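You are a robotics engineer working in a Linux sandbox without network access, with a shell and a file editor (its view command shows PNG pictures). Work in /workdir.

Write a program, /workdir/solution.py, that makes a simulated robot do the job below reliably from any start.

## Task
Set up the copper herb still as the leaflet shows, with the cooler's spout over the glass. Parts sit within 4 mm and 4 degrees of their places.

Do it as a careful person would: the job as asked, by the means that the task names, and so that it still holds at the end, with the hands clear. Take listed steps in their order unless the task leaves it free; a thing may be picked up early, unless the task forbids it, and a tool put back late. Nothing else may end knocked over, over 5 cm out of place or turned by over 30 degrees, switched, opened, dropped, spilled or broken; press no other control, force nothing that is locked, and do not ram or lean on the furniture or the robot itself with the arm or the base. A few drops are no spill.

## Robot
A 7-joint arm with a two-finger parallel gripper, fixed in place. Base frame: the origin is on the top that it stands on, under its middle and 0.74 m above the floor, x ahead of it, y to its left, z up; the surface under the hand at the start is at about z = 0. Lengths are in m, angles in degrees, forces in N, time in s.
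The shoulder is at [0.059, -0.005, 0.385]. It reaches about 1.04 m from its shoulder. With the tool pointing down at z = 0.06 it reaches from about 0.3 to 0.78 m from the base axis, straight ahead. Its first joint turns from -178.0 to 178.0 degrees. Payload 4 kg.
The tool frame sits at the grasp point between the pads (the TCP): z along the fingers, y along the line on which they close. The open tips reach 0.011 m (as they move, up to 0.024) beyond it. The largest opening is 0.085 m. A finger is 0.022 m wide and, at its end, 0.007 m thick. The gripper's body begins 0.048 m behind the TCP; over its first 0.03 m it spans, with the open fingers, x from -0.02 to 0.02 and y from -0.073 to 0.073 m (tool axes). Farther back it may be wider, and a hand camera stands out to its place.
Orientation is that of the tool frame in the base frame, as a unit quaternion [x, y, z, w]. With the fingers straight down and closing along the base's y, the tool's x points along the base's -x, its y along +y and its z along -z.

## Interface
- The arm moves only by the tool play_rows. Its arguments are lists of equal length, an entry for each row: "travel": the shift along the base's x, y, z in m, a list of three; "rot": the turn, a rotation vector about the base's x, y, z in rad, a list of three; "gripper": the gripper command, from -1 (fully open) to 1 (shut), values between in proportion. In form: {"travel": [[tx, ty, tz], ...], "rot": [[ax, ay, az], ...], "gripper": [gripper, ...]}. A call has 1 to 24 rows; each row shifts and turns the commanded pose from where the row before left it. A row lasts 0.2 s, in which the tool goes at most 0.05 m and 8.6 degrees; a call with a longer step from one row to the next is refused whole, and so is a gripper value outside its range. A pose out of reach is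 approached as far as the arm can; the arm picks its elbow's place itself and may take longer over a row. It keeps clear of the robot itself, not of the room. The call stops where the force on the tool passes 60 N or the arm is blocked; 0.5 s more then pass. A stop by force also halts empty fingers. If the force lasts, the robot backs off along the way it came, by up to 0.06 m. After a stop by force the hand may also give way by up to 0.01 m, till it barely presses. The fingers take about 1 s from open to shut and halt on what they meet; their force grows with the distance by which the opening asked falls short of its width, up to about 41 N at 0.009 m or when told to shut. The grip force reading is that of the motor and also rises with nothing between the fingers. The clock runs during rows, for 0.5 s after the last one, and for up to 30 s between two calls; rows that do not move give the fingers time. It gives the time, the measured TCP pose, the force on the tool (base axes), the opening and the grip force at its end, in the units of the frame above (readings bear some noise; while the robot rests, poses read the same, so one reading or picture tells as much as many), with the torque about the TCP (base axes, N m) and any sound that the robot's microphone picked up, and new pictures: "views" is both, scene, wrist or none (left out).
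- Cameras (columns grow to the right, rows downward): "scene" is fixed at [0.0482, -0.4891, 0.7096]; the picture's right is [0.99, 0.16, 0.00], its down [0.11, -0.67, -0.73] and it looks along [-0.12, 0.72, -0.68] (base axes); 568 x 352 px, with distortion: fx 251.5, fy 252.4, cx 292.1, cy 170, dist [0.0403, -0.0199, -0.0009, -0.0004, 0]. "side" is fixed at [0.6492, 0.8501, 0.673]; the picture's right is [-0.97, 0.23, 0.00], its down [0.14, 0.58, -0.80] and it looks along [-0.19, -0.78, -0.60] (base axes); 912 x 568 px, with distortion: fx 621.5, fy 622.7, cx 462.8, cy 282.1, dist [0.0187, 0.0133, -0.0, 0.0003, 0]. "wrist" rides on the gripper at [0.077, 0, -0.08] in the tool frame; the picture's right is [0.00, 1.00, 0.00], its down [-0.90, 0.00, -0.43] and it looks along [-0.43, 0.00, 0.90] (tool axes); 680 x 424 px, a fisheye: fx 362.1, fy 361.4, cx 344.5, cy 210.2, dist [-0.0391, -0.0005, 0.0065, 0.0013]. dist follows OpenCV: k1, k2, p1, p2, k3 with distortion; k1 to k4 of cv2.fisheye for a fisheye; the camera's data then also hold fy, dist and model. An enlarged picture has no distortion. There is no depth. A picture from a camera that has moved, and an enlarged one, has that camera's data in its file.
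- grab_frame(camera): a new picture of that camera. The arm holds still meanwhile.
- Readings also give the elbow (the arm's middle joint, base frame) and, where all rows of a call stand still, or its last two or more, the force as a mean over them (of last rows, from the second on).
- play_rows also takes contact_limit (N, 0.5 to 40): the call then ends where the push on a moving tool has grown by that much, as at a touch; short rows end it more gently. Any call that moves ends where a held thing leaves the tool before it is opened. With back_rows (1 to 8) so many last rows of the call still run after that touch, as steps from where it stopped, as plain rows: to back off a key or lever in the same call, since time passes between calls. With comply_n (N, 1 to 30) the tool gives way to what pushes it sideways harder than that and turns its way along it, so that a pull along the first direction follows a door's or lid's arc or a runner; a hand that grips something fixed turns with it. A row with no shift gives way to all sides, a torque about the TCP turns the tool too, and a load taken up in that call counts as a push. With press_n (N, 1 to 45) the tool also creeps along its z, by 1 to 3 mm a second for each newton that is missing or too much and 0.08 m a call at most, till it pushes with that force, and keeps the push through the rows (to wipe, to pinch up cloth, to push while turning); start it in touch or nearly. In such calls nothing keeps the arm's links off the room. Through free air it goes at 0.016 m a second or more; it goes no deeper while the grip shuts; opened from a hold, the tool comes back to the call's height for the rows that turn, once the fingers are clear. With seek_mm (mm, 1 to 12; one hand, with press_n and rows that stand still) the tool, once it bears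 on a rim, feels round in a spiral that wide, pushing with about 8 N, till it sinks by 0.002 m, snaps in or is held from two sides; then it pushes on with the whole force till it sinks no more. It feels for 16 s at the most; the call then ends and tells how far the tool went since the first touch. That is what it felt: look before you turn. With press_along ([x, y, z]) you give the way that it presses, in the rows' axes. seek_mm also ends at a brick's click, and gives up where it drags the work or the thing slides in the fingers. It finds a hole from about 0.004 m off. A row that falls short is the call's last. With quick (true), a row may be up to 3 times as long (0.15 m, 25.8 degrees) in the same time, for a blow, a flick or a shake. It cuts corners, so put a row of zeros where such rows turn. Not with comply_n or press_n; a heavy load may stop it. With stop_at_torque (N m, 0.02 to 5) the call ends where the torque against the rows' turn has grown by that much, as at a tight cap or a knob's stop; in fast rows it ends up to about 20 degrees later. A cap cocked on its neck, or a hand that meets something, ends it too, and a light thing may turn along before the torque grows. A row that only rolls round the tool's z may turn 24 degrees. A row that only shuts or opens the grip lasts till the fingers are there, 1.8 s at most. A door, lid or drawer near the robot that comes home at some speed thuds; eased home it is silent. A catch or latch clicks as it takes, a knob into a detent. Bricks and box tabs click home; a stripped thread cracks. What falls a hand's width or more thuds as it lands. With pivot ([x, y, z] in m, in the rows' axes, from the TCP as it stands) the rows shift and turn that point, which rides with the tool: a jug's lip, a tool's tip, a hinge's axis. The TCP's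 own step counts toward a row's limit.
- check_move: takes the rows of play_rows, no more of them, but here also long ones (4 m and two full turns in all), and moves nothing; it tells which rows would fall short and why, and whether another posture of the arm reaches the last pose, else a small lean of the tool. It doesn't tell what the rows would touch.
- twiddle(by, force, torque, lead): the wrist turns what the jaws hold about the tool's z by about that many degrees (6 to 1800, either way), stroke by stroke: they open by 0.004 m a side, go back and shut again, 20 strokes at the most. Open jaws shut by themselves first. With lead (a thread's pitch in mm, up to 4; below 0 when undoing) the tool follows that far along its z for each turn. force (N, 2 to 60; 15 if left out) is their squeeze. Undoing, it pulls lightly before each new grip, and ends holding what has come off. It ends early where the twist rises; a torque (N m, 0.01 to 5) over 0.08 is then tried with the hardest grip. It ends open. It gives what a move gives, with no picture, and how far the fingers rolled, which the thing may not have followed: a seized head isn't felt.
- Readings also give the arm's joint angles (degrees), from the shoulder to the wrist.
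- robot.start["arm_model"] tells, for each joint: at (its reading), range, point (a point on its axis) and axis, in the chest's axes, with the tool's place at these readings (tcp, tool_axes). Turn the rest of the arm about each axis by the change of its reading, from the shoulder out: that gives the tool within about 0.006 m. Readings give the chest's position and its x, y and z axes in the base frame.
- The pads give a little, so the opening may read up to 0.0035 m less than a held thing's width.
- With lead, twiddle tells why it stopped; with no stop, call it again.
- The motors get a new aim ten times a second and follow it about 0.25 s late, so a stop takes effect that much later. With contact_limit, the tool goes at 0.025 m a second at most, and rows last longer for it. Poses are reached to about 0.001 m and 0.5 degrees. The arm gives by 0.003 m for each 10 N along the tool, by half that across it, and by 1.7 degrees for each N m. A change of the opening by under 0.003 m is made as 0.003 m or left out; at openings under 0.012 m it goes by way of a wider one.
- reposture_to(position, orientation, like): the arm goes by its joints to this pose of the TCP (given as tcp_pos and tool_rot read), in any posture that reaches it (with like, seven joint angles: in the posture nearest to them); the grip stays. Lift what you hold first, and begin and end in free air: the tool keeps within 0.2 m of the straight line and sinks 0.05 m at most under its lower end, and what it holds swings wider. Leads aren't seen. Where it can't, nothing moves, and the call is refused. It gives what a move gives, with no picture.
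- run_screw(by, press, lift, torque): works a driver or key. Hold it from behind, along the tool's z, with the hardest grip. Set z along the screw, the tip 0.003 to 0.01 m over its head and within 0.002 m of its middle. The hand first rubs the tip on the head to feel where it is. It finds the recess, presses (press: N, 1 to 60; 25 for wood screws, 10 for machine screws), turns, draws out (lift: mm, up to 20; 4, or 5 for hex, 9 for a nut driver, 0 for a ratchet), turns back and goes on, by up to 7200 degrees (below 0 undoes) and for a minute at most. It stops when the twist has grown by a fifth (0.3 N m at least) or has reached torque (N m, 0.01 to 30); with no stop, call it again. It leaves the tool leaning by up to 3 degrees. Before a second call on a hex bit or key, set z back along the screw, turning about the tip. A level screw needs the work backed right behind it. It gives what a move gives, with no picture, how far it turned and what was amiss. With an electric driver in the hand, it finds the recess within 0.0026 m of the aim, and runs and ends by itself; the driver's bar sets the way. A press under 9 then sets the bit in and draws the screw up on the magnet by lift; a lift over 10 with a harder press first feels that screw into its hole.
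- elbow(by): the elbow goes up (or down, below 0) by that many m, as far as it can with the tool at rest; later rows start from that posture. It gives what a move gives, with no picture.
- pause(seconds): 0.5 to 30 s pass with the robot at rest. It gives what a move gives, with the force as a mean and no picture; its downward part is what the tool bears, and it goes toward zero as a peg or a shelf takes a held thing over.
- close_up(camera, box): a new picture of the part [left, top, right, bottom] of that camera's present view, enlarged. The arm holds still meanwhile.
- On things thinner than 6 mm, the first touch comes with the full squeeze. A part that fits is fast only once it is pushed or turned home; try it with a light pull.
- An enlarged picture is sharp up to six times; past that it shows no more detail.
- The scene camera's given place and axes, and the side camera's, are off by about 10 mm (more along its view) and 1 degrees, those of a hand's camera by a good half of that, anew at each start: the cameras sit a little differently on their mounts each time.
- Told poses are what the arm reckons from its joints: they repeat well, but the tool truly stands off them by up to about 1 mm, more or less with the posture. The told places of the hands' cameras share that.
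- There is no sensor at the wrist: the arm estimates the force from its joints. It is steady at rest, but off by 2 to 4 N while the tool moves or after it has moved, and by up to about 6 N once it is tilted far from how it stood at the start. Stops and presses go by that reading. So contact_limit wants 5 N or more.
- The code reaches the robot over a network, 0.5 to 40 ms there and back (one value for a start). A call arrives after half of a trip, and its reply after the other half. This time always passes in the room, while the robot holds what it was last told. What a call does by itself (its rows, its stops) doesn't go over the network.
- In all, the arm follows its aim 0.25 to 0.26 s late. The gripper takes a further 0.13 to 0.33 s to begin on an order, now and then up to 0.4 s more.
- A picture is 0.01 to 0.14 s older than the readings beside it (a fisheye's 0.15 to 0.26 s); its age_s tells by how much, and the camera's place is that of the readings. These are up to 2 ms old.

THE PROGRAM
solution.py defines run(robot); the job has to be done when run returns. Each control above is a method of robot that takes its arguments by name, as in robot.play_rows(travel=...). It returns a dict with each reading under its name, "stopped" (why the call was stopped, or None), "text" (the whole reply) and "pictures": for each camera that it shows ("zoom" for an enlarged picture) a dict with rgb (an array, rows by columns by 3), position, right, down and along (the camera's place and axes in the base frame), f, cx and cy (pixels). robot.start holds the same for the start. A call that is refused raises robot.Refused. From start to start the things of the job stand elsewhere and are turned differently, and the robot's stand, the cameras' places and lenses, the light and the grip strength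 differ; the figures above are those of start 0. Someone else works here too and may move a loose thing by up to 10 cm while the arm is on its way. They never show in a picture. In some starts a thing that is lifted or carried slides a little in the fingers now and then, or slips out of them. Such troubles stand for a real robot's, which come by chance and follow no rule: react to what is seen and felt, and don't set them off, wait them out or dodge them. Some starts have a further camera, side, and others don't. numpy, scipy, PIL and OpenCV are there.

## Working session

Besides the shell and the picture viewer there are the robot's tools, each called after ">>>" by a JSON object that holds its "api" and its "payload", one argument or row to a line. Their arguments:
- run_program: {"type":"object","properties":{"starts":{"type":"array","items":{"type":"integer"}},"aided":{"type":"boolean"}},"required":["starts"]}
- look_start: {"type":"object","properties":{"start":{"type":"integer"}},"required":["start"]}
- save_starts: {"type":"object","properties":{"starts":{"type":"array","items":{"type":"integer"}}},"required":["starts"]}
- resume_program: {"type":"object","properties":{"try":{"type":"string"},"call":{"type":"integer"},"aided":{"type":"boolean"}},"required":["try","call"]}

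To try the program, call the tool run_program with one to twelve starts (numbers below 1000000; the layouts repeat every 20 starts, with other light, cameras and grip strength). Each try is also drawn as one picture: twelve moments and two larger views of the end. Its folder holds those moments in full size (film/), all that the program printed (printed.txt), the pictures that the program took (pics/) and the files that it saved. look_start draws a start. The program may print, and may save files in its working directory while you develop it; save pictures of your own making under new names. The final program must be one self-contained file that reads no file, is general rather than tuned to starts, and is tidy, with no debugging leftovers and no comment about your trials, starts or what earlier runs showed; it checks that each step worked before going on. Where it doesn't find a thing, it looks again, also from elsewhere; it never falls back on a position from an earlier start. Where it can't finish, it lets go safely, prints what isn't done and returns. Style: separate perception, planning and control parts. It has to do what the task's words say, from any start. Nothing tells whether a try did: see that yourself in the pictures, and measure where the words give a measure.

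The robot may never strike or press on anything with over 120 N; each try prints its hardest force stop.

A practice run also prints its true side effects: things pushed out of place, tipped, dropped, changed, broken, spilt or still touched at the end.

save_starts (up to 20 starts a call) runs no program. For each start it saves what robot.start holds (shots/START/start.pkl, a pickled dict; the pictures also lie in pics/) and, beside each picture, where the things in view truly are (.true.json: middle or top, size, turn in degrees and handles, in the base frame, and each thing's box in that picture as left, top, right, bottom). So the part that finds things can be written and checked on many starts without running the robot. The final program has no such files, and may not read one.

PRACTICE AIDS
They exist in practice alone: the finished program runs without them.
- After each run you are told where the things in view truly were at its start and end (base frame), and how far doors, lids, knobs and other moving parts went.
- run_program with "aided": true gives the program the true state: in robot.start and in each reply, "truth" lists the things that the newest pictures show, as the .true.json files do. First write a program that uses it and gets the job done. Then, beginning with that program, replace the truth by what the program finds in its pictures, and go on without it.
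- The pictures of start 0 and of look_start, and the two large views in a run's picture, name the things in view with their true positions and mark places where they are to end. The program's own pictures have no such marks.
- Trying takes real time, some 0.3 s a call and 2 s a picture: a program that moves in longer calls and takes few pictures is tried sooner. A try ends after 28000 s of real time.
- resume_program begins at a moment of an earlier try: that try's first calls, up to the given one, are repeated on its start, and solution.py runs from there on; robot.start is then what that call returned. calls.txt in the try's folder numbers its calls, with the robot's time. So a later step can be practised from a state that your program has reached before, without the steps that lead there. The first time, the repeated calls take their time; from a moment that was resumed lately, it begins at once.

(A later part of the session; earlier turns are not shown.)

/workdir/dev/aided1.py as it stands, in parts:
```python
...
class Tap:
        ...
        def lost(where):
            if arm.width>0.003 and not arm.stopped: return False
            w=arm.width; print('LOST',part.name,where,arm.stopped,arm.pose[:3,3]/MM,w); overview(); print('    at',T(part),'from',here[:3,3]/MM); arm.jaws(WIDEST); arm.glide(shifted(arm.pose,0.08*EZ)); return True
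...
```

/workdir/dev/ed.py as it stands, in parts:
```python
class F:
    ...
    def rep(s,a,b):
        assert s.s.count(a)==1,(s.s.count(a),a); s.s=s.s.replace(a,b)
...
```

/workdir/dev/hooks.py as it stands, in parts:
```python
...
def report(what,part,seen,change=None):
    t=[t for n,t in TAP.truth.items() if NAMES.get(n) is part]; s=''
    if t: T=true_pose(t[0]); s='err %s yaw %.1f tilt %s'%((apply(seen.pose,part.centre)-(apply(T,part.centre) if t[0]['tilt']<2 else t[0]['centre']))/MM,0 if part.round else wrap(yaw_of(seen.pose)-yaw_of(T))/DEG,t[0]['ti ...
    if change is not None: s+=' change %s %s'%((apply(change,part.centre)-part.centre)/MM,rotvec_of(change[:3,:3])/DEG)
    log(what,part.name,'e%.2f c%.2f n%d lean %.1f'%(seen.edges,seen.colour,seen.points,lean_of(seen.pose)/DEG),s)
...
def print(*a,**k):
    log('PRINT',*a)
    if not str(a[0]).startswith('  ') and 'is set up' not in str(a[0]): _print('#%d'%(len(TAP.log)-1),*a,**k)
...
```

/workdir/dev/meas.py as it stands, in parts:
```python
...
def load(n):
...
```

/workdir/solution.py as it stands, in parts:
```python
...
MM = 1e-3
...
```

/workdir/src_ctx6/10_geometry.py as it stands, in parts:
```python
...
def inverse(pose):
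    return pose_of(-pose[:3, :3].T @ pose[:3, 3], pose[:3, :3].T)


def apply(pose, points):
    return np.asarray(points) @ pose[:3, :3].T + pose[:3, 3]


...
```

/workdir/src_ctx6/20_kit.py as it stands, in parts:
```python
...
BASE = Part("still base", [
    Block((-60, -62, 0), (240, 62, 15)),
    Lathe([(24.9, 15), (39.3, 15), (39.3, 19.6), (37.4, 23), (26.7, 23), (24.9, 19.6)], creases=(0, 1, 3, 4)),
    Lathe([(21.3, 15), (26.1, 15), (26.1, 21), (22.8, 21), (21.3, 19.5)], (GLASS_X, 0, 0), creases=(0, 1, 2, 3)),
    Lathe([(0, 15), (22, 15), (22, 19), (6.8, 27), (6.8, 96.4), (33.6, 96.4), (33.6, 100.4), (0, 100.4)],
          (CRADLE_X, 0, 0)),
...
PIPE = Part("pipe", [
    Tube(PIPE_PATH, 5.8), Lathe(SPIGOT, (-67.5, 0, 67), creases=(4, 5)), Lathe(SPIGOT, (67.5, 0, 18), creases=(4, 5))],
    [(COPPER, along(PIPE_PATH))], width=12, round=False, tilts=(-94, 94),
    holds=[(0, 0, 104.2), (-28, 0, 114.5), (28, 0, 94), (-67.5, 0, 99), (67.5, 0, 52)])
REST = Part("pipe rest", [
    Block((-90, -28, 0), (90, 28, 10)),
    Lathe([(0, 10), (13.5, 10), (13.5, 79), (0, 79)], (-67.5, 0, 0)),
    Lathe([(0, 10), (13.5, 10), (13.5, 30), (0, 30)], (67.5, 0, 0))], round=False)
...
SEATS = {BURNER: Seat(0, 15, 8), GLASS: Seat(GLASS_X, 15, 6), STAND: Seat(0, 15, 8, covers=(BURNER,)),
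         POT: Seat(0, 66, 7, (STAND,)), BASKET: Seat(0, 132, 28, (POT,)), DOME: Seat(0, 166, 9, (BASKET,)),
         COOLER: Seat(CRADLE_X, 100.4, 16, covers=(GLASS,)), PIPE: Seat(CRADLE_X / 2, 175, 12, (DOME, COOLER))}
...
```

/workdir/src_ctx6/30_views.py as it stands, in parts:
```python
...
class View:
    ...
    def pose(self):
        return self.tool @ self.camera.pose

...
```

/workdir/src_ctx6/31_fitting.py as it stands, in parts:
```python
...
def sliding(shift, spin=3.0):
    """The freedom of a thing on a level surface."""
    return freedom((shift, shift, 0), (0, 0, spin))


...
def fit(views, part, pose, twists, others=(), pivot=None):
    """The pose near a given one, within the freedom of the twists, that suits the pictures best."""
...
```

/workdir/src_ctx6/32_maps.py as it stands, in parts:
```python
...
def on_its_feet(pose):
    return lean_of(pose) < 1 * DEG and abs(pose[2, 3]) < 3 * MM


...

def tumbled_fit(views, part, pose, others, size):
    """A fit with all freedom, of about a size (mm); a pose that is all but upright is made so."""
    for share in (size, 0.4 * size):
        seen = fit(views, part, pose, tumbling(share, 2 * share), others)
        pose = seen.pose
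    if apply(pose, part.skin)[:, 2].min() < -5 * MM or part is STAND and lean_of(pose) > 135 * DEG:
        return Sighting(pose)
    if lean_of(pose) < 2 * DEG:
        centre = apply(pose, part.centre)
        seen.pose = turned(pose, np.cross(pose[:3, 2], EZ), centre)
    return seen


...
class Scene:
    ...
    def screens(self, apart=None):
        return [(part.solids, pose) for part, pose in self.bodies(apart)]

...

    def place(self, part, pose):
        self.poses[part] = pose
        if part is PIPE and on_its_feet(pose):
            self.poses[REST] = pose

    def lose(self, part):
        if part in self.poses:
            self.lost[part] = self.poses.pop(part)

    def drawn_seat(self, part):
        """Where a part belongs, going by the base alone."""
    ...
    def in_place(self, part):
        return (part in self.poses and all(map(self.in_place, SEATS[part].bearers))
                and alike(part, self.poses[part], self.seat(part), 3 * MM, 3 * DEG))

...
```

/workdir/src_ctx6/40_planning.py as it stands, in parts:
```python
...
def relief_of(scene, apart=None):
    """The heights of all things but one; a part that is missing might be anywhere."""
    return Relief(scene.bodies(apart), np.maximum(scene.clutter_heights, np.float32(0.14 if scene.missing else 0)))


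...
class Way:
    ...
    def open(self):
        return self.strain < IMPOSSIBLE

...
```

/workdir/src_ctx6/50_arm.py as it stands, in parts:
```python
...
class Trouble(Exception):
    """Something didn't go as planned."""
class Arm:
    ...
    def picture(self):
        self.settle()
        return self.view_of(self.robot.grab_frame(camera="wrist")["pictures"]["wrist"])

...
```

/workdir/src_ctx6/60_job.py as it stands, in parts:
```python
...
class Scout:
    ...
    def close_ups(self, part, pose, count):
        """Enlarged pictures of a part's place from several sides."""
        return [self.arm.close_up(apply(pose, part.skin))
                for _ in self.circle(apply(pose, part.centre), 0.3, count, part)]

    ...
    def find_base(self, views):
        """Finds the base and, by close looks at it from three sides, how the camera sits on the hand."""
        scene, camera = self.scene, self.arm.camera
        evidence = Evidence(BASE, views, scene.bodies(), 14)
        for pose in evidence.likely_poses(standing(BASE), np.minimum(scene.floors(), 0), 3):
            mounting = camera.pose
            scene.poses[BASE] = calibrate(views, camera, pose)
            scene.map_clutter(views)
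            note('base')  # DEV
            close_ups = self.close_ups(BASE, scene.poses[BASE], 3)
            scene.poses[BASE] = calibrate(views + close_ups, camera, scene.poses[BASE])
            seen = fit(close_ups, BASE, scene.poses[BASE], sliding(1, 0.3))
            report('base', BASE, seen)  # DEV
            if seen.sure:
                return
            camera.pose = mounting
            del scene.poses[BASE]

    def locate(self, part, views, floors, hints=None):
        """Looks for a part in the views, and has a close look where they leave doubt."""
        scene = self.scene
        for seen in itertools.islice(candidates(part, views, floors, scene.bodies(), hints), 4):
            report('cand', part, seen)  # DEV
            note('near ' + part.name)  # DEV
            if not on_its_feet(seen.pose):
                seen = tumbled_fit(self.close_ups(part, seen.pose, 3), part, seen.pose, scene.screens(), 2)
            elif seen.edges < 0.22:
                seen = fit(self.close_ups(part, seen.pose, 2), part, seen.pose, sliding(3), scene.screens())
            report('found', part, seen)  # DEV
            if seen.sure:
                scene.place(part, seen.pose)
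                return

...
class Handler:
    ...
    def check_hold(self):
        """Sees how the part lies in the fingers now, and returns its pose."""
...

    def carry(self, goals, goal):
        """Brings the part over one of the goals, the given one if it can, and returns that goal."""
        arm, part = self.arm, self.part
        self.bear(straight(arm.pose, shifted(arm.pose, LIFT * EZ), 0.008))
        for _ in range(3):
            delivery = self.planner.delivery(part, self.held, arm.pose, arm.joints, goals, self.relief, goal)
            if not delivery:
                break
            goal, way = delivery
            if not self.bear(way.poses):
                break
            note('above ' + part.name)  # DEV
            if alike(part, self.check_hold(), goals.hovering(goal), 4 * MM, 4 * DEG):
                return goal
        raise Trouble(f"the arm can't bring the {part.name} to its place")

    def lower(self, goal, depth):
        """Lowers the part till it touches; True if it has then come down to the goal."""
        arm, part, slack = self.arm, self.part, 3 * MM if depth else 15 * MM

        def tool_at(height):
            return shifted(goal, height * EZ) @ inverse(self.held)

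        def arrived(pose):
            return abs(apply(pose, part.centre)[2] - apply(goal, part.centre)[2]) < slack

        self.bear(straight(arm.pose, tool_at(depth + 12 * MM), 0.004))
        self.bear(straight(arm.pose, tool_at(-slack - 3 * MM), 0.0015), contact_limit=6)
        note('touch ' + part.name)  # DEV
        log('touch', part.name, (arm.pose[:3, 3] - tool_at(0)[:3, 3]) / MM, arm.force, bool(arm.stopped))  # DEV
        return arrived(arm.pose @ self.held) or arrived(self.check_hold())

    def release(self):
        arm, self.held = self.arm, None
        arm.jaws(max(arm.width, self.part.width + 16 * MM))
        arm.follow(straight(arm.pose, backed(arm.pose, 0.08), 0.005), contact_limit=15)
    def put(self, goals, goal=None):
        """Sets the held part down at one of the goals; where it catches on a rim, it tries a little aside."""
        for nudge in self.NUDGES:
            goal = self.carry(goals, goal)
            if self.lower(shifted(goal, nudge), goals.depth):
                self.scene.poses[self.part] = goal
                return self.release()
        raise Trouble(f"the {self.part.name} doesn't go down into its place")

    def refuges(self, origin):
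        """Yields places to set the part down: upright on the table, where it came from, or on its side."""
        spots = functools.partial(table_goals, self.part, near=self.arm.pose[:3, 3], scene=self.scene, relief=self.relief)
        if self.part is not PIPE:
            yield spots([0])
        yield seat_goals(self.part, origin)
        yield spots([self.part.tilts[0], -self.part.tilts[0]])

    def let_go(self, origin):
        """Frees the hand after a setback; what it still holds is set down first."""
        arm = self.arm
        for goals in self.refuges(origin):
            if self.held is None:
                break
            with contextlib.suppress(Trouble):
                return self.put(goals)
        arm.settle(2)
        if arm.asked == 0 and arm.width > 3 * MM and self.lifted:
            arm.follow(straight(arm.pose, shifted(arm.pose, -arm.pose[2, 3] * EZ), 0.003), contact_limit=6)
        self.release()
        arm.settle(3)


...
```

>>> {"api": "run_program", "payload": {
  "starts": [66,67,68]
}}

```text
start 66: the program ran to its end; ended at 517 s after 263 calls; force stops 0; side effects: none; picture: runs/023_start66/film.png
truly, at the start (base frame, m): still base middle [0.164, 0.322, 0.058], turned 124.0 degrees; spirit burner middle [0.352, 0.652, 0.02], turned -157.0 degrees; iron pot stand middle [0.125, 0.562, 0.029], turned 179.0 degrees; copper still pot middle [0.41, 0.53, 0.047], turned -170.0 degrees; herb basket middle [0.269, 0.592, 0.022], turned -88.0 degrees; copper onion dome middle [0.216, -0.074, 0.044], turned 28.0 degrees; liqueur glass middle [0.429, 0.33, 0.034], turned -70.0 degrees; copper cooler middle [0.356, 0.1, 0.053], turned -25.0 degrees; swan neck pipe middle [0.35, 0.301, 0.074], turned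 -90.0 degrees; pipe rest middle [0.35, 0.301, 0.04], turned -90.0 degrees
truly, at the end (base frame, m): still base middle [0.164, 0.322, 0.058], turned 124.0 degrees; spirit burner middle [0.214, 0.247, 0.035], turned 71.0 degrees; iron pot stand middle [0.215, 0.248, 0.044], turned 168.0 degrees; copper still pot middle [0.215, 0.248, 0.113], turned 149.0 degrees; herb basket middle [0.215, 0.248, 0.154], turned -133.0 degrees; copper onion dome middle [0.216, 0.248, 0.21], turned 130.0 degrees; liqueur glass middle [0.102, 0.416, 0.049], turned -107.0 degrees; copper cooler middle [0.128, 0.378, 0.153], turned 124.0 degrees; swan neck pipe middle [0.178, 0.304, 0.249], turned 124.0 degrees
Setback: the glass is not where it should be.
The still is set up.

start 67: the program ran to its end; ended at 542 s after 275 calls; force stops 0; side effects: none; picture: runs/023_start67/film.png
truly, at the start (base frame, m): still base middle [0.331, -0.157, 0.058], turned 69.0 degrees; spirit burner middle [0.235, 0.357, 0.02], turned -150.0 degrees; iron pot stand middle [0.169, 0.218, 0.029], turned 128.0 degrees; copper still pot middle [0.408, 0.19, 0.047], turned -48.0 degrees; herb basket middle [0.302, 0.262, 0.022], turned -65.0 degrees; copper onion dome middle [0.672, -0.271, 0.044], turned -167.0 degrees; liqueur glass middle [0.623, -0.111, 0.034], turned -20.0 degrees; copper cooler middle [0.506, -0.308, 0.053], turned -81.0 degrees; swan neck pipe middle [0.521, -0.006, 0.074], turned -62.0 degrees; pipe rest middle [0.521, -0.006, 0.04], turned -62.0 degrees
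truly, at the end (base frame, m): still base middle [0.331, -0.157, 0.058], turned 69.0 degrees; spirit burner middle [0.299, -0.242, 0.035], turned -111.0 degrees; iron pot stand middle [0.299, -0.242, 0.044], turned 19.0 degrees; copper still pot middle [0.299, -0.242, 0.113], turned -124.0 degrees; herb basket middle [0.299, -0.242, 0.154], turned -96.0 degrees; copper onion dome middle [0.299, -0.242, 0.21], turned 164.0 degrees; liqueur glass middle [0.37, -0.053, 0.049], turned -56.0 degrees; copper cooler middle [0.353, -0.096, 0.153], turned 70.0 degrees; swan neck pipe middle [0.322, -0.179, 0.249], turned 70.0 degrees
The still is set up.

start 68: the program crashed; ended at 339 s after 199 calls; force stops 0; side effects: none; picture: runs/023_start68/film.png
truly, at the start (base frame, m): still base middle [0.435, -0.116, 0.058], turned 129.0 degrees; spirit burner middle [0.336, 0.072, 0.02], turned -51.0 degrees; iron pot stand middle [0.272, 0.143, 0.029], turned 56.0 degrees; copper still pot middle [0.463, 0.143, 0.047], turned 33.0 degrees; herb basket middle [0.347, 0.22, 0.022], turned -35.0 degrees; copper onion dome middle [0.591, -0.273, 0.044], turned 38.0 degrees; liqueur glass middle [0.655, -0.353, 0.034], turned 65.0 degrees; copper cooler middle [0.717, -0.095, 0.053], turned -157.0 degrees; swan neck pipe middle [0.55, -0.036, 0.074], turned -55.0 degrees; pipe rest middle [0.55, -0.036, 0.04], turned -55.0 degrees; leaflet middle [0.72, 0.172, 0.133], turned -51.0 degrees
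truly, at the end (base frame, m): still base middle [0.361, -0.18, 0.058], turned 128.0 degrees; spirit burner middle [0.495, -0.355, 0.02], turned -21.0 degrees; iron pot stand middle [0.272, 0.143, 0.029], turned 56.0 degrees; copper still pot middle [0.463, 0.143, 0.047], turned 33.0 degrees; herb basket middle [0.347, 0.22, 0.022], turned -35.0 degrees; copper onion dome middle [0.591, -0.273, 0.044], turned 38.0 degrees; liqueur glass middle [0.655, -0.353, 0.034], turned 65.0 degrees; copper cooler middle [0.717, -0.095, 0.053], turned -157.0 degrees; swan neck pipe middle [0.55, -0.036, 0.074], turned -55.0 degrees; pipe rest middle [0.55, -0.036, 0.04], turned -55.0 degrees; leaflet middle [0.72, 0.172, 0.133], turned -51.0 degrees
.015     ],
       [ 0.233     ,  0.0075    ,  0.015     ],
       [ 0.233     ,  0.0225    ,  0.015     ],
       [ 0.233     ,  0.0375    ,  0.015     ],
       [ 0.233     ,  0.0525    ,  0.015     ],
       [ 0.22045614,  0.055     ,  0.015     ],
       [ 0.20540351,  0.055     ,  0.015     ],
       [ 0.19035088,  0.055     ,  0.015     ],
       [ 0.17529825,  0.055     ,  0.015     ],
       [ 0.16024561,  0.055     ,  0.015     ],
       [ 0.14519298,  0.055     ,  0.015     ],
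       [ 0.13014035,  0.055     ,  0.015     ],
       [ 0.11508772,  0.055     ,  0.015     ],
       [ 0.10003509,  0.055     ,  0.015     ],
       [ 0.08498246,  0.055     ,  0.015     ],
       [ 0.06992982,  0.055     ,  0.015     ],
       [ 0.05487719,  0.055     ,  0.015     ],
       [ 0.03982456,  0.055     ,  0.015     ],
       [ 0.02477193,  0.055     ,  0.015     ],
       [ 0.0097193 ,  0.055     ,  0.015     ],
       [-0.00533333,  0.055     ,  0.015     ],
       [-0.02038596,  0.055     ,  0.015     ],
       [-0.0354386 ,  0.055     ,  0.015     ],
       [-0.05049123,  0.055     ,  0.015     ],
       [-0.053     ,  0.0425    ,  0.015     ],
       [-0.053     ,  0.0275    ,  0.015     ],
       [-0.053     ,  0.0125    ,  0.015     ],
       [-0.053     , -0.0025    ,  0.015     ],
       [-0.053     , -0.0175    ,  0.015     ],
       [-0.053     , -0.0325    ,  0.015     ],
       [-0.053     , -0.0475    ,  0.015     ]])), (1, array([[ 0.03160603,  0.0050059 ,  0.023     ],
       [ 0.02851221,  0.0145277 ,  0.023     ],
       [ 0.02262742,  0.02262742,  0.023     ],
       [ 0.0145277 ,  0.02851221,  0.023     ],
       [ 0.0050059 ,  0.03160603,  0.023     ],
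       [-0.0050059 ,  0.03160603,  0.023     ],
       [-0.0145277 ,  0.02851221,  0.023     ],
       [-0.02262742,  0.02262742,  0.023     ],
       [-0.02851221,  0.0145277 ,  0.023     ],
       [-0.03160603,  0.0050059 ,  0.023     ],
       [-0.03160603, -0.0050059 ,  0.023     ],
       [-0.02851221, -0.0145277 ,  0.023     ],
       [-0.02262742, -0.02262742,  0.023     ],
       [-0.0145277 , -0.02851221,  0.023     ],
       [-0.0050059 , -0.03160603,  0.023     ],
       [ 0.0050059 , -0.03160603,  0.023     ],
       [ 0.0145277 , -0.02851221,  0.023     ],
       [ 0.02262742, -0.02262742,  0.023     ],
       [ 0.02851221, -0.0145277 ,  0.023     ],
       [ 0.03160603, -0.0050059 ,  0.023     ]]))], width=0.0, holds=array([], dtype=float64), floor=0.0, round=False, tilts=())
```

View /workdir/runs/023_start68/film.png

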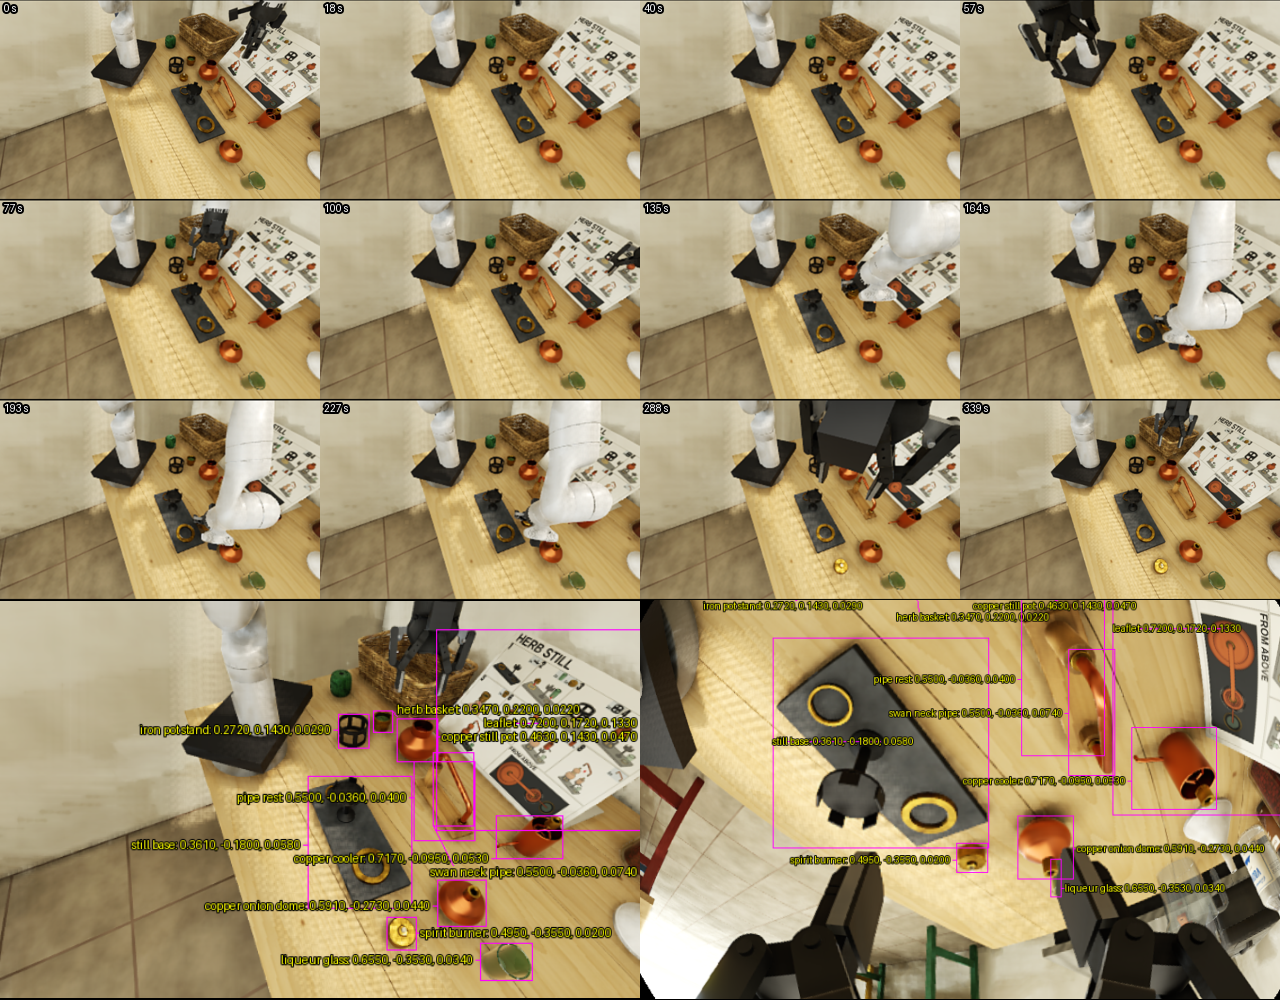

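```bash
cd /workdir && grep -v "^ *\[" runs/023_start68/printed.txt | cut -c1-220 | head -40; cut -c1-150 runs/023_start68/calls.txt | sed -n '1,5p;60,110p'
```

```text
Setback: the spirit burner doesn't go down into its place.
The still base seems to be out of place.
Traceback (most recent call last):
  File "solution.py", line 2038, in run
    job.run()
    ~~~~~~~^^
  File "solution.py", line 2026, in run
    if not (self.undone or self.review_due) or setbacks > self.SETBACKS:
            ^^^^^^^^^^^
  File "solution.py", line 1974, in undone
    return [part for part in SEATS if not self.scene.in_place(part)]
                                          ~~~~~~~~~~~~~~~~~~~^^^^^^
  File "solution.py", line 1062, in in_place
    and alike(part, self.poses[part], self.seat(part), 3 * MM, 3 * DEG))
                                      ~~~~~~~~~^^^^^^
  File "solution.py", line 1056, in seat
    return self.drawn_seat(part)
           ~~~~~~~~~~~~~~~^^^^^^
  File "solution.py", line 1051, in drawn_seat
    return self.poses[BASE] @ upright(SEATS[part].x * MM, 0, SEATS[part].z * MM)
           ~~~~~~~~~~^^^^^^
KeyError: Part(name='still base', solids=[<<run_path>.Block object at 0x7f4b76ff0c20>, <<run_path>.Lathe object at 0x7f4b76ff1160>, <<run_path>.Lathe object at 0x7f4b76fda210>, <<run_path>.Lathe object at 0x7f4b76fda350>
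1 5.5 s play_rows
2 8.2 s play_rows
3 9.2 s pause
4 9.3 s grab_frame
5 11.9 s play_rows
60 125.3 s pause
61 125.3 s close_up
62 127.5 s play_rows
63 128.5 s pause
64 128.6 s close_up
65 130.0 s play_rows
66 135.5 s play_rows
67 137.8 s play_rows
68 138.8 s pause
69 138.9 s close_up
70 140.0 s play_rows
71 144.2 s play_rows
72 145.2 s pause
73 145.2 s close_up
74 146.9 s play_rows
75 147.7 s play_rows
76 148.7 s pause
77 148.8 s close_up
78 149.7 s play_rows
79 153.9 s play_rows
80 154.9 s pause
81 154.9 s close_up
82 156.7 s play_rows
83 157.4 s play_rows
84 158.5 s pause
85 158.5 s close_up
86 159.5 s play_rows
87 163.6 s play_rows
88 164.7 s pause
89 164.7 s close_up
90 166.4 s play_rows
91 167.2 s play_rows
92 168.2 s pause
93 168.2 s close_up
94 169.2 s play_rows
95 173.3 s play_rows
96 174.4 s pause
97 174.4 s close_up
98 176.1 s play_rows
99 176.9 s play_rows
100 177.9 s pause
101 177.9 s close_up
102 178.8 s play_rows
103 183.0 s play_rows
104 184.0 s pause
105 184.0 s close_up
106 186.0 s play_rows
107 186.8 s play_rows
108 187.8 s pause
109 187.8 s close_up
110 188.8 s play_rows
```

```bash
cd /workdir && ls runs/023_start68/pics | grep png | head -40 | tr '\n' ' '; cut -c1-60 runs/023_start68/calls.txt | sed -n '40,70p' | tr '\n' ';'; cat dev/mont.py | head -30
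```

```text
000_scene.png 000_side.png 000_wrist.png 005_wrist.png 009_wrist.png 013_wrist.png 017_wrist.png 023_wrist.png 030_wrist.png 033_wrist.png 037_wrist.png 044_wrist.png 047_wrist.png 051_wrist.png 055_zoom.png 059_zoom.png 063_zoom.png 067_zoom.png 071_zoom.png 077_zoom.png 080_zoom.png 084_zoom.png 090_zoom.png 095_zoom.png 099_zoom.png 104_zoom.png 108_zoom.png 113_zoom.png 117_zoom.png 122_zoom.png 126_zoom.png 131_zoom.png 135_zoom.png 140_zoom.png 144_zoom.png 149_zoom.png 153_zoom.png 157_zoom.png 162_zoom.png 166_zoom.png 40 70.7 s play_rows;41 71.8 s pause;42 71.8 s close_up;43 76.9 s play_rows;44 77.9 s pause;45 77.9 s close_up;46 82.6 s play_rows;47 83.6 s pause;48 83.7 s close_up;49 94.7 s play_rows;50 95.7 s pause;51 95.7 s close_up;52 100.4 s play_rows;53 101.5 s pause;54 101.5 s close_up;55 113.2 s play_rows;56 118.5 s play_rows;57 119.6 s pause;58 119.6 s close_up;59 124.3 s play_rows;60 125.3 s pause;61 125.3 s close_up;62 127.5 s play_rows;63 128.5 s pause;64 128.6 s close_up;65 130.0 s play_rows;66 135.5 s play_rows;67 137.8 s play_rows;68 138.8 s pause;69 138.9 s close_up;70 140.0 s play_rows;import sys, cv2, numpy as np, os
def montage(ims, cols, scale=1.0, labels=None):
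    h=max(i.shape[0] for i in ims); w=max(i.shape[1] for i in ims); out=[]
    for k,i in enumerate(ims):
        c=np.zeros((h,w,3),np.uint8); c[:i.shape[0],:i.shape[1]]=i
        if labels: cv2.putText(c,str(labels[k]),(5,22),0,0.7,(255,0,255),2)
        out.append(c)
    while len(out)%cols: out.append(np.zeros_like(out[0]))
    m=np.vstack([np.hstack(out[i:i+cols]) for i in range(0,len(out),cols)])
    return m if scale==1 else cv2.resize(m,None,fx=scale,fy=scale,interpolation=cv2.INTER_AREA)
if __name__=='__main__':
    out,cols,scale=sys.argv[1],int(sys.argv[2]),float(sys.argv[3]); fs=sys.argv[4:]
    cv2.imwrite(out,montage([cv2.imread(f) for f in fs],cols,scale,[os.path.basename(f)[:-4] for f in fs]),[1,92])
```

```bash
cd /workdir && p=runs/023_start68/pics; python dev/mont.py v/a.jpg 4 0.5 $p/059_zoom.png $p/063_zoom.png $p/067_zoom.png $p/071_zoom.png $p/077_zoom.png $p/080_zoom.png $p/084_zoom.png $p/090_zoom.png $p/095_zoom.png $p/099_zoom.png $p/104_zoom.png $p/108_zoom.png; ls runs/023_start68/film | head -20
```

```text
00_0s.png
01_18s.png
02_40s.png
03_57s.png
04_77s.png
05_100s.png
06_135s.png
07_164s.png
08_193s.png
09_227s.png
10_288s.png
11_339s.png
```

View /workdir/v/a.jpg

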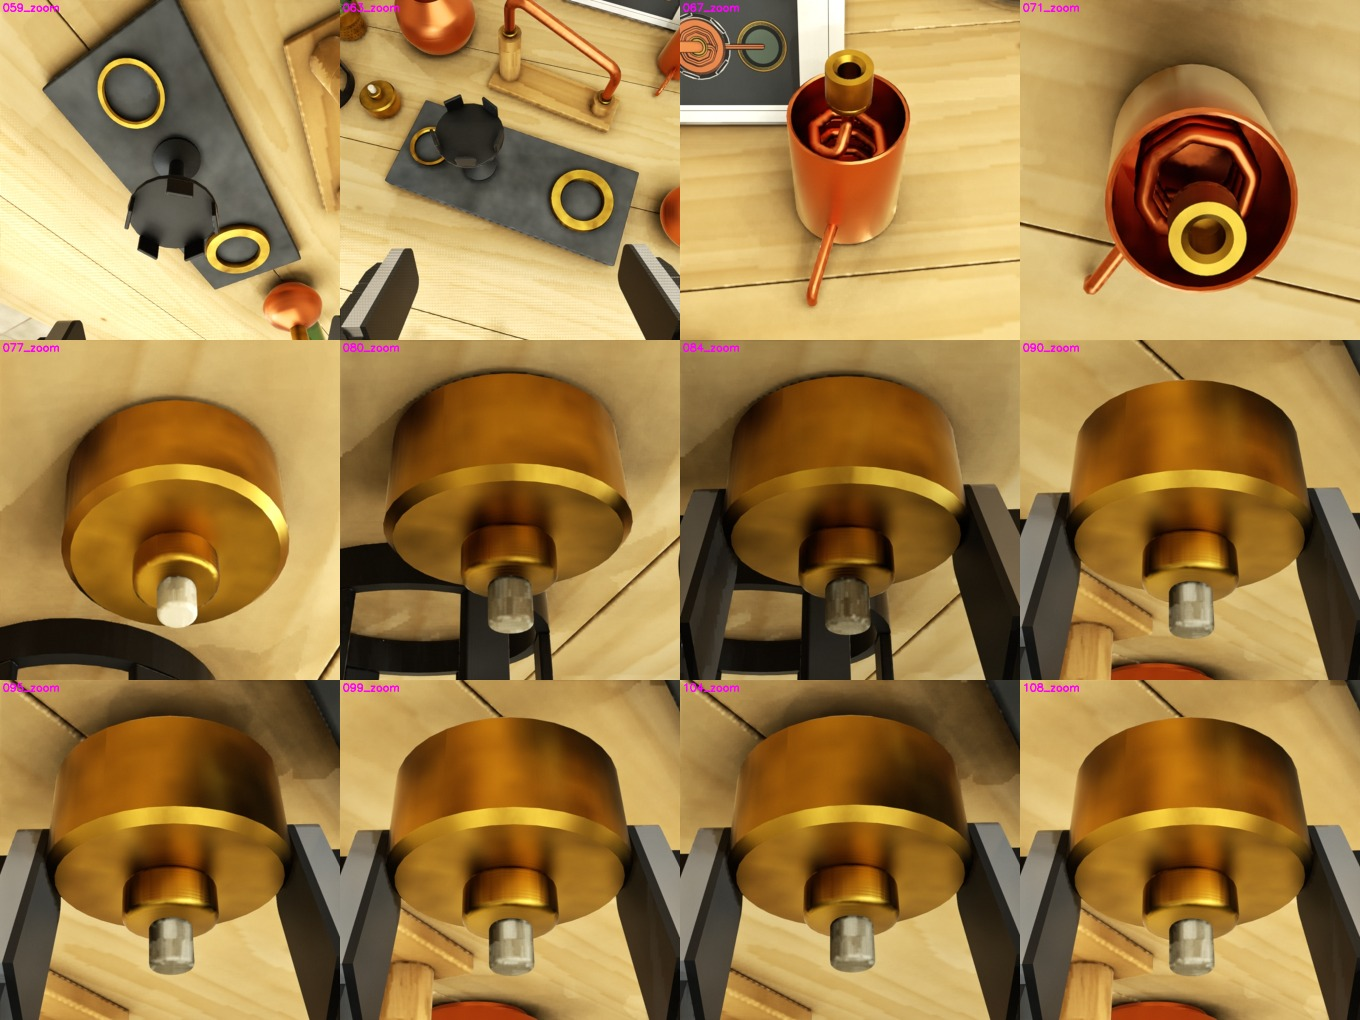

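```bash
cd /workdir && cat > dev/t_moved.py <<'EOF'
import pickle,glob,numpy as np
np.set_printoptions(precision=2,suppress=True)
n=0
for f in sorted(glob.glob('runs/0*/log.pkl')):
    try: L=pickle.load(open(f,'rb'))
    except Exception: continue
    last={}; any_=False
    for i,e in enumerate(L):
        for t in e.get('truth') or []:
            any_=True
            c=np.array(t['centre']); 
            if t['name'] in last:
                j,c0,t0=last[t['name']]
                if np.linalg.norm((c-c0)[:2])>0.02 and abs(c[2]-c0[2])<0.002 and t['tilt']<2 and t0['tilt']<2:
                    ws=[x.get('w',x.get('grip_width')) for x in L[j:i+1]]
                    tc=[np.array(x.get('tcp',x.get('tcp_pos'))) for x in L[j:i+1]]
                    d=min(np.linalg.norm(p-c0) for p in tc)
                    if d>0.035 or len(ws)<6 and i-j<4 and c[2]<0.08 and c0[2]<0.08 and abs(c[2]-c0[2])<0.0011:
                        print(f.split('/')[1],t['name'][:14],'calls',j,i,'move %.0f'%(1000*np.linalg.norm(c-c0)),'dyaw %.0f'%((t['yaw']-t0['yaw']+180)%360-180),'z %.3f'%c[2],'mind %.2f'%d,'tags',L[j].get('tag'),'|',L[i].get('tag'))
            last[t['name']]=(i,c,t)
    n+=any_
print(n,'runs')
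EOF
python dev/t_moved.py | tail -50
```

```text
013_start0 iron pot stand calls 132 133 move 349 dyaw -66 z 0.060 mind 0.05 tags shut pot stand | shut pot stand
013_start0 herb basket calls 180 181 move 152 dyaw 24 z 0.052 mind 0.03 tags shut herb basket | shut herb basket
013_start12 copper still p calls 127 128 move 135 dyaw -12 z 0.135 mind 0.05 tags shut pot | shut pot
013_start12 copper onion d calls 173 174 move 29 dyaw -4 z 0.234 mind 0.05 tags shut dome | shut dome
013_start13 iron pot stand calls 101 102 move 160 dyaw -23 z 0.059 mind 0.05 tags shut pot stand | shut pot stand
013_start7 spirit burner calls 69 70 move 240 dyaw 33 z 0.050 mind 0.01 tags shut spirit burner | shut spirit burner
014_start2 copper still p calls 125 126 move 297 dyaw -41 z 0.077 mind 0.05 tags shut pot | shut pot
014_start4 iron pot stand calls 112 113 move 191 dyaw -40 z 0.059 mind 0.05 tags shut pot stand | shut pot stand
014_start4 herb basket calls 159 160 move 247 dyaw 35 z 0.053 mind 0.03 tags shut herb basket | shut herb basket
014_start4 copper onion d calls 185 186 move 55 dyaw 8 z 0.234 mind 0.05 tags shut dome | shut dome
014_start5 spirit burner calls 49 50 move 75 dyaw 0 z 0.020 mind 0.01 tags hover spirit burner | hover spirit burner
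018_start0 herb basket calls 158 159 move 151 dyaw 24 z 0.046 mind 0.03 tags shut herb basket | shut herb basket
018_start12 spirit burner calls 44 45 move 56 dyaw -1 z 0.020 mind 0.02 tags hover spirit burner | hover spirit burner
018_start7 spirit burner calls 279 280 move 57 dyaw 2 z 0.020 mind 0.02 tags hover spirit burner | hover spirit burner
018_start7 iron pot stand calls 452 453 move 154 dyaw -14 z 0.054 mind 0.05 tags shut pot stand | shut pot stand
020_start1 swan neck pipe calls 224 225 move 83 dyaw 112 z 0.276 mind 0.04 tags shut pipe | shut pipe
020_start13 iron pot stand calls 97 98 move 149 dyaw -21 z 0.054 mind 0.05 tags shut pot stand | shut pot stand
020_start13 copper still p calls 120 121 move 97 dyaw -13 z 0.135 mind 0.05 tags shut pot | shut pot
020_start2 copper still p calls 119 120 move 297 dyaw -41 z 0.072 mind 0.05 tags shut pot | shut pot
020_start2 copper onion d calls 168 169 move 85 dyaw 0 z 0.234 mind 0.05 tags shut dome | shut dome
020_start4 spirit burner calls 60 61 move 68 dyaw 4 z 0.020 mind 0.02 tags hover spirit burner | hover spirit burner
020_start4 copper onion d calls 206 207 move 56 dyaw 8 z 0.234 mind 0.05 tags shut dome | shut dome
021_start45 herb basket calls 141 142 move 53 dyaw 5 z 0.022 mind 0.03 tags hover herb basket | hover herb basket
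021_start45 copper onion d calls 238 239 move 217 dyaw 22 z 0.069 mind 0.05 tags shut dome | shut dome
021_start46 liqueur glass calls 80 81 move 206 dyaw -20 z 0.069 mind 0.04 tags shut glass | shut glass
021_start48 swan neck pipe calls 217 218 move 79 dyaw -64 z 0.276 mind 0.04 tags shut pipe | shut pipe
021_start49 copper onion d calls 173 174 move 27 dyaw -3 z 0.234 mind 0.05 tags shut dome | shut dome
021_start50 copper still p calls 124 125 move 94 dyaw 0 z 0.047 mind 0.05 tags hover pot | hover pot
021_start50 copper onion d calls 199 200 move 242 dyaw 39 z 0.069 mind 0.05 tags shut dome | shut dome
021_start55 liqueur glass calls 82 83 move 238 dyaw 5 z 0.059 mind 0.04 tags shut glass | shut glass
021_start55 copper onion d calls 218 219 move 256 dyaw 55 z 0.069 mind 0.05 tags shut dome | shut dome
021_start56 liqueur glass calls 64 65 move 57 dyaw 1 z 0.034 mind 0.05 tags hover glass | hover glass
021_start56 iron pot stand calls 122 123 move 283 dyaw -25 z 0.054 mind 0.05 tags shut pot stand | shut pot stand
021_start56 herb basket calls 165 166 move 294 dyaw -36 z 0.047 mind 0.03 tags shut herb basket | shut herb basket
021_start57 copper still p calls 114 115 move 51 dyaw 1 z 0.047 mind 0.05 tags hover pot | hover pot
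021_start57 copper still p calls 148 149 move 118 dyaw -19 z 0.135 mind 0.05 tags shut pot | shut pot
021_start57 herb basket calls 169 170 move 292 dyaw -38 z 0.046 mind 0.03 tags shut herb basket | shut herb basket
021_start58 herb basket calls 167 168 move 184 dyaw 57 z 0.046 mind 0.03 tags shut herb basket | shut herb basket
022_start60 liqueur glass calls 85 86 move 187 dyaw 54 z 0.069 mind 0.04 tags shut glass | shut glass
022_start61 spirit burner calls 88 89 move 89 dyaw -3 z 0.058 mind 0.02 tags shut spirit burner | shut spirit burner
022_start61 copper still p calls 148 149 move 92 dyaw -1 z 0.047 mind 0.05 tags hover pot | hover pot
022_start61 copper still p calls 182 183 move 80 dyaw -6 z 0.135 mind 0.05 tags shut pot | shut pot
022_start62 copper still p calls 121 122 move 290 dyaw -39 z 0.072 mind 0.05 tags shut pot | shut pot
022_start62 swan neck pipe calls 351 352 move 203 dyaw -142 z 0.099 mind 0.04 tags shut pipe | shut pipe
022_start63 iron pot stand calls 92 93 move 81 dyaw 0 z 0.029 mind 0.05 tags hover pot stand | hover pot stand
022_start64 spirit burner calls 46 47 move 52 dyaw -7 z 0.020 mind 0.02 tags hover spirit burner | hover spirit burner
022_start64 copper onion d calls 186 187 move 56 dyaw 8 z 0.234 mind 0.05 tags shut dome | shut dome
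022_start64 swan neck pipe calls 232 233 move 64 dyaw 53 z 0.102 mind 0.04 tags shut pipe | shut pipe
022_start65 copper onion d calls 176 177 move 66 dyaw -5 z 0.233 mind 0.05 tags shut dome | shut dome
71 runs
```

```bash
cd /workdir && python dev/t_moved.py | grep -v "| shut\|None" | grep -v "| hover" | tail -20; echo; python dev/t_moved.py | grep -c "| hover"; python dev/t_moved.py | grep -i "base\|rest"
```

```text
71 runs

15
```

```bash
cd /workdir && cat dev/scene.py dev/t_pics.py dev/summ.py dev/load.py; ls runs | tail -5; ls dev
```

```text
exec(open('/workdir/dev/load.py').read())
BY={p.name:p for p in (*NAMES.values(),PEDESTAL)}
def start_of(s): return pickle.load(open(f'/workdir/shots/{s%20}/start.pkl','rb'))
def scene_of(d):
    """scene after the survey of a run, from truth + its pictures (cached)"""
    s=int(d.split('start')[1]); sc=Scene()
    if not os.path.exists(d+'/scene.pkl'):
        E,m=read_run(d); k=max(i for i,e in enumerate(E) if e['tag']=='base'); m.pose=E[k+1]['cal'] if k+1<len(E) and E[k+1].get('cal') is not None else np.load(d+'/cal.npy')
        V=[view_of(e) for e in E[:k] if e['cam']=='wrist']; T=truth_of(E[k]); top=table_top(V); C=Clutter(); C.add(V,list(T.items())+[(PEDESTAL,np.eye(4))])
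        pickle.dump(({p.name:v for p,v in T.items()},top,C.heights(top)),open(d+'/scene.pkl','wb'))
    P,sc.top,sc.clutter_heights=pickle.load(open(d+'/scene.pkl','rb')); sc.poses.update({BY[n]:v for n,v in P.items()})
    return sc,Planner(Kinematics(start_of(s)))

import zlib
def scene_at(d,call):
    """(scene, planner, entry) as the program had them at a call"""
    L=pickle.load(open(d+'/log.pkl','rb')); sc=Scene(); sc.poses={BY[n]:p for n,p in L[call]['poses'].items()}
    C=[e['clutter'] for e in L[:call+1] if 'clutter' in e]
    if C: sc.clutter_heights,sc.top=pickle.loads(zlib.decompress(C[-1]))
    e=dict(L[call]); e['q']=np.radians([x for x in L[:call+1] if 'joint angles' in x][-1]['joint angles']); e['tool']=pose_of(e['tcp'],Rotation.from_quat(e['rot']).as_matrix())
    return sc,Planner(Kinematics(start_of(int(d.split('start')[1])))),e

def view_at(d,call):
    E,m=read_run(d); e=[x for x in E if x['call']==call][0]
    if e['cal'] is not None: m.pose=e['cal']
    return view_of(e),e
def overlay(view,items,scale=1):
    im=np.ascontiguousarray(view.rgb[...,::-1]); im=cv2.resize(im,None,fx=scale,fy=scale)
    for part,pose,col in items:
        o=Outline(view,part,pose,1*MM)
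        for p in o.pixels: cv2.circle(im,tuple(int(x) for x in (p+.5)*scale),1,col,-1)
    return im
"""run a b [cols scale]: pictures of calls a..b with the believed poses"""
exec(open('/workdir/dev/scene.py').read())
d='runs/'+sys.argv[1]; E,m=read_run(d); L=pickle.load(open(d+'/log.pkl','rb')); ims=[]; lab=[]
for e in E:
    if int(sys.argv[2])<=e['call']<=int(sys.argv[3]):
        m.pose=e['cal']; v=view_of(e); P=L[min(e['call']+1,len(L)-1)]['poses']; n=e['tag'].split(' ',1)[-1]
        ims.append(overlay(v,[(BY[k],p,(0,255,0)) for k,p in P.items() if k==n])); lab.append('%d %s'%(e['call'],e['tag']))
cv2.imwrite('v/a.jpg',montage(ims,int(sys.argv[4]) if len(sys.argv)>4 else 4,float(sys.argv[5]) if len(sys.argv)>5 else .6,lab),[1,88])
"""notable lines of runs"""
import sys,re,glob
for pat in sys.argv[1:]:
  for f in sorted(glob.glob(f'/workdir/runs/{pat}*/log.txt')):
    out=[]
    for l in open(f):
        l=l.rstrip(); w=l.split()
        if len(w)<3: continue
        k=w[2]; m=re.search(r'e(-?[\d.]+) c([\d.]+) n(\d+) lean ([\d.]+)',l); er=re.search(r'err \[([^\]]*)\] yaw (\S+) tilt (\S+)',l); ch=re.search(r'change \[([^\]]*)\] \[([^\]]*)\]',l)
        bad=False
        if m:
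            e,c,n,lean=map(float,m.groups())
            if k=='cand': bad=e<.22
            elif k=='review': bad=n>150 and (e<.2 or c<.25)
            else: bad=e<.22 or c<.2 or n<70
            if er and k not in('cand',): bad|=max(abs(float(x)) for x in er.group(1).split())>2.5 or abs(float(er.group(2)))>2
            if ch and n>150*(k=='review'): bad|=max(abs(float(x)) for x in (ch.group(1)+' '+ch.group(2)).split())>2
        elif k=='touch': bad=max(abs(float(x)) for x in re.search(r'\[([^\]]*)\]',l).group(1).split())>2 or 'False' in l
        elif k=='plan': bad=float(re.search(r'cost (\S+)',l).group(1))>12 or 'depth 0' in l
        elif k=='PRINT': bad='PRINT    ' not in l and 'set up' not in l
        else: bad=k!='hand'
        if bad: out.append('   '+l[:165])
    print(f.split('/')[-2]); print('\n'.join(out)) if out else None
import glob, pickle, sys, json, time, os
for f in sorted(glob.glob('/workdir/src/[1-5]*.py')): exec(compile(open(f).read(),f,'exec'))
sys.path.insert(0,'/workdir/dev'); from mont import montage
np.set_printoptions(precision=2,suppress=True,linewidth=200)
NAMES={'still base':BASE,'spirit burner':BURNER,'liqueur glass':GLASS,'iron pot stand':STAND,'copper still pot':POT,'herb basket':BASKET,'copper onion dome':DOME,'copper cooler':COOLER,'swan neck pipe':PIPE,'pipe rest':REST}
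def true_pose(t):
    part=NAMES[t['name']]; p=upright(*t['centre'][:2],t['foot_top_z'][0]-part.skin[:,2].min(),t['yaw']*DEG)
    return p@upright({BASE:-.09,COOLER:-.0205}.get(part,0),0)
def layout(s):
    th={}
    for c in ('scene','side','wrist'):
        for t in json.load(open(f'/workdir/shots/{s%20}/pics/000_{c}.true.json'))['things']:
            if t['name'] in NAMES: th[NAMES[t['name']]]=true_pose(t)
    return th
def read_run(d, mount=None):
    """entries with .view for wrist/zoom pictures, and truth so far"""
    L=pickle.load(open(f'{d}/log.pkl','rb')); mount=mount or Camera(cv2.imread(f'{d}/pics/000_wrist.png')[...,::-1]); T={}; out=[]
    files={c:sorted(glob.glob(f'{d}/pics/*_{c}.png'),key=lambda f:int(os.path.basename(f).split('_')[0])) for c in('wrist','zoom')}; n={c:0 for c in files}
    for e in L:
        for t in e.get('truth') or []: T[t['name']]=t
        for c,p in e['pics'].items():
            if c in files:
                f=files[c][n[c]]; n[c]+=1; out.append(dict(e,cam=c,file=f,pic=p,T=dict(T),mount=mount))
    return out,mount
def view_of(e):
    if 'view' not in e: e['view']=View(dict(e['pic'],rgb=cv2.imread(e['file'])[...,::-1].copy()),e['mount'],e['tcp'],e['w'])
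    return e['view']
def truth_of(e): return {NAMES[n]:true_pose(t) for n,t in e['T'].items() if n in NAMES}
022_start64
022_start65
023_start66
023_start67
023_start68
aided1.py
bundle.py
cal0.py
calls.py
drops.py
ed.py
hooks.py
inject.py
joints.py
load.py
meas.py
meas2.py
meas3.py
meas4.py
meas5.py
meas6.py
mont.py
old_sift.py
probe_lib.py
probe_pace.py
scene.py
shapes0.py
summ.py
survey1.py
t_cal.py
t_cls.py
t_clut.py
t_col.py
t_d1.py
t_det.py
t_fall.py
t_fit.py
t_g.py
t_gold.py
t_hand.py
t_hand2.py
t_jug.py
t_map.py
t_mask.py
t_mount.py
t_moved.py
t_p1.py
t_p2.py
t_pics.py
t_plan.py
t_rescue.py
t_show.py
t_show2.py
t_sim.py
t_slide.py
t_tw.py
t_v.py
tap.py
```

```bash
cd /workdir && PYTHONPATH=dev python - <<'EOF'
from ed import F
with F('src/32_maps.py') as f:
    f.rep('''    def place(self, part, pose):
        self.poses[part] = pose
        if part is PIPE and on_its_feet(pose):
            self.poses[REST] = pose
''','''    def place(self, part, pose):
        """Notes where a part has been found; what sat on the base is taken to have gone along with it."""
        if part is BASE:
            self.poses[BASE] = self.lost[BASE]
            for rider in list(filter(self.in_place, SEATS)):
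                self.poses[rider] = pose @ inverse(self.lost[BASE]) @ self.poses[rider]
        if part is PIPE and on_its_feet(pose):
            self.poses[REST] = pose
        self.poses[part] = pose
''')
    f.rep('''        return (part in self.poses and all(map(self.in_place, SEATS[part].bearers))''',
          '''        return (BASE in self.poses and part in self.poses and all(map(self.in_place, SEATS[part].bearers))''')
with F('src/60_job.py') as f:
    f.rep('''            elif seen.edges < 0.22:
                seen = fit(self.close_ups(part, seen.pose, 2), part, seen.pose, sliding(3), scene.screens())''',
'''            elif seen.edges < 0.22 or part is BASE:
                views = self.close_ups(part, seen.pose, 3 if part is BASE else 2)
                seen = fit(views, part, seen.pose, sliding(3), scene.screens())'''.replace('views = ','close_ups = ').replace('fit(views','fit(close_ups'))
    f.rep('''    def carry(self, goals, goal):
        """Brings the part over one of the goals''','''    def check_base(self):
        """Makes sure that the base hasn't been moved, as far as the camera sees it."""
        scene = self.scene
        seen = fit([self.arm.picture()], BASE, scene.poses[BASE], sliding(1.5, 0.5), scene.screens(BASE))
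        report('under', BASE, seen, inverse(scene.poses[BASE]) @ seen.pose)  # DEV
        if seen.points > 80 and not seen.sure:
            scene.lose(BASE)
            raise Trouble("the base is not where it was")

    def carry(self, goals, goal):
        """Brings the part over one of the goals''')
    f.rep('''        for nudge in self.NUDGES:
            goal = self.carry(goals, goal)
''','''        for attempt, nudge in enumerate(self.NUDGES):
            goal = self.carry(goals, goal)
            if attempt < 2 and BASE in self.scene.poses:
                self.check_base()
''')
    f.rep('''        log('touch', part.name, (arm.pose[:3, 3] - tool_at(0)[:3, 3]) / MM, arm.force, bool(arm.stopped))  # DEV
        return arrived(arm.pose @ self.held) or arrived(self.check_hold())''',
'''        log('touch', part.name, (arm.pose[:3, 3] - tool_at(0)[:3, 3]) / MM, arm.force, bool(arm.stopped))  # DEV
        if abs(height_over(arm.pose @ self.held)) < slack or abs(height_over(self.check_hold())) < slack:
            return True
        if height_over(arm.pose @ self.held) < 0:
            raise Trouble(f"there is nothing under the {part.name} to bear it")
        return False''')
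    f.rep('''        def arrived(pose):
            return abs(apply(pose, part.centre)[2] - apply(goal, part.centre)[2]) < slack
''','''        def height_over(pose):
            return apply(pose, part.centre)[2] - apply(goal, part.centre)[2]
''')
    f.rep('''        arm = self.arm
        for goals in self.refuges(origin):''','''        arm, self.relief = self.arm, relief_of(self.scene, self.part)
        for goals in self.refuges(origin):''')
EOF
grep -n "def lower" -A22 src/60_job.py; grep -h "touch" runs/02[012]*/log.txt | grep False | head; grep -h "touch" runs/02[012]*/log.txt | awk -F'[][]' '{print $2}' | awk '{printf "%d\n", ($3<0?$3-0.5:$3+0.5)}' | sort -n | uniq -c
```

```text
247:    def lower(self, goal, depth):
248-        """Lowers the part till it touches; True if it has then come down to the goal."""
249-        arm, part, slack = self.arm, self.part, 3 * MM if depth else 15 * MM
250-
251-        def tool_at(height):
252-            return shifted(goal, height * EZ) @ inverse(self.held)
253-
254-        def height_over(pose):
255-            return apply(pose, part.centre)[2] - apply(goal, part.centre)[2]
256-
257-        self.bear(straight(arm.pose, tool_at(depth + 12 * MM), 0.004))
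258-        self.bear(straight(arm.pose, tool_at(-slack - 3 * MM), 0.0015), contact_limit=6)
259-        note('touch ' + part.name)  # DEV
260-        log('touch', part.name, (arm.pose[:3, 3] - tool_at(0)[:3, 3]) / MM, arm.force, bool(arm.stopped))  # DEV
261-        if abs(height_over(arm.pose @ self.held)) < slack or abs(height_over(self.check_hold())) < slack:
262-            return True
263-        if height_over(arm.pose @ self.held) < 0:
264-            raise Trouble(f"there is nothing under the {part.name} to bear it")
265-        return False
266-
267-    def release(self):
268-        arm, self.held = self.arm, None
269-        arm.jaws(max(arm.width, self.part.width + 16 * MM))
#447 t961 touch pipe [-0.8  0.3 -4.1] [-4.7 -0.3  3.6] False
      1 -16
      1 -4
      1 -3
      1 -2
      6 -1
    131 0
    110 1
      4 2
      2 4
      7 7
     15 8
      4 12
      1 13
      3 19
      1 27
```

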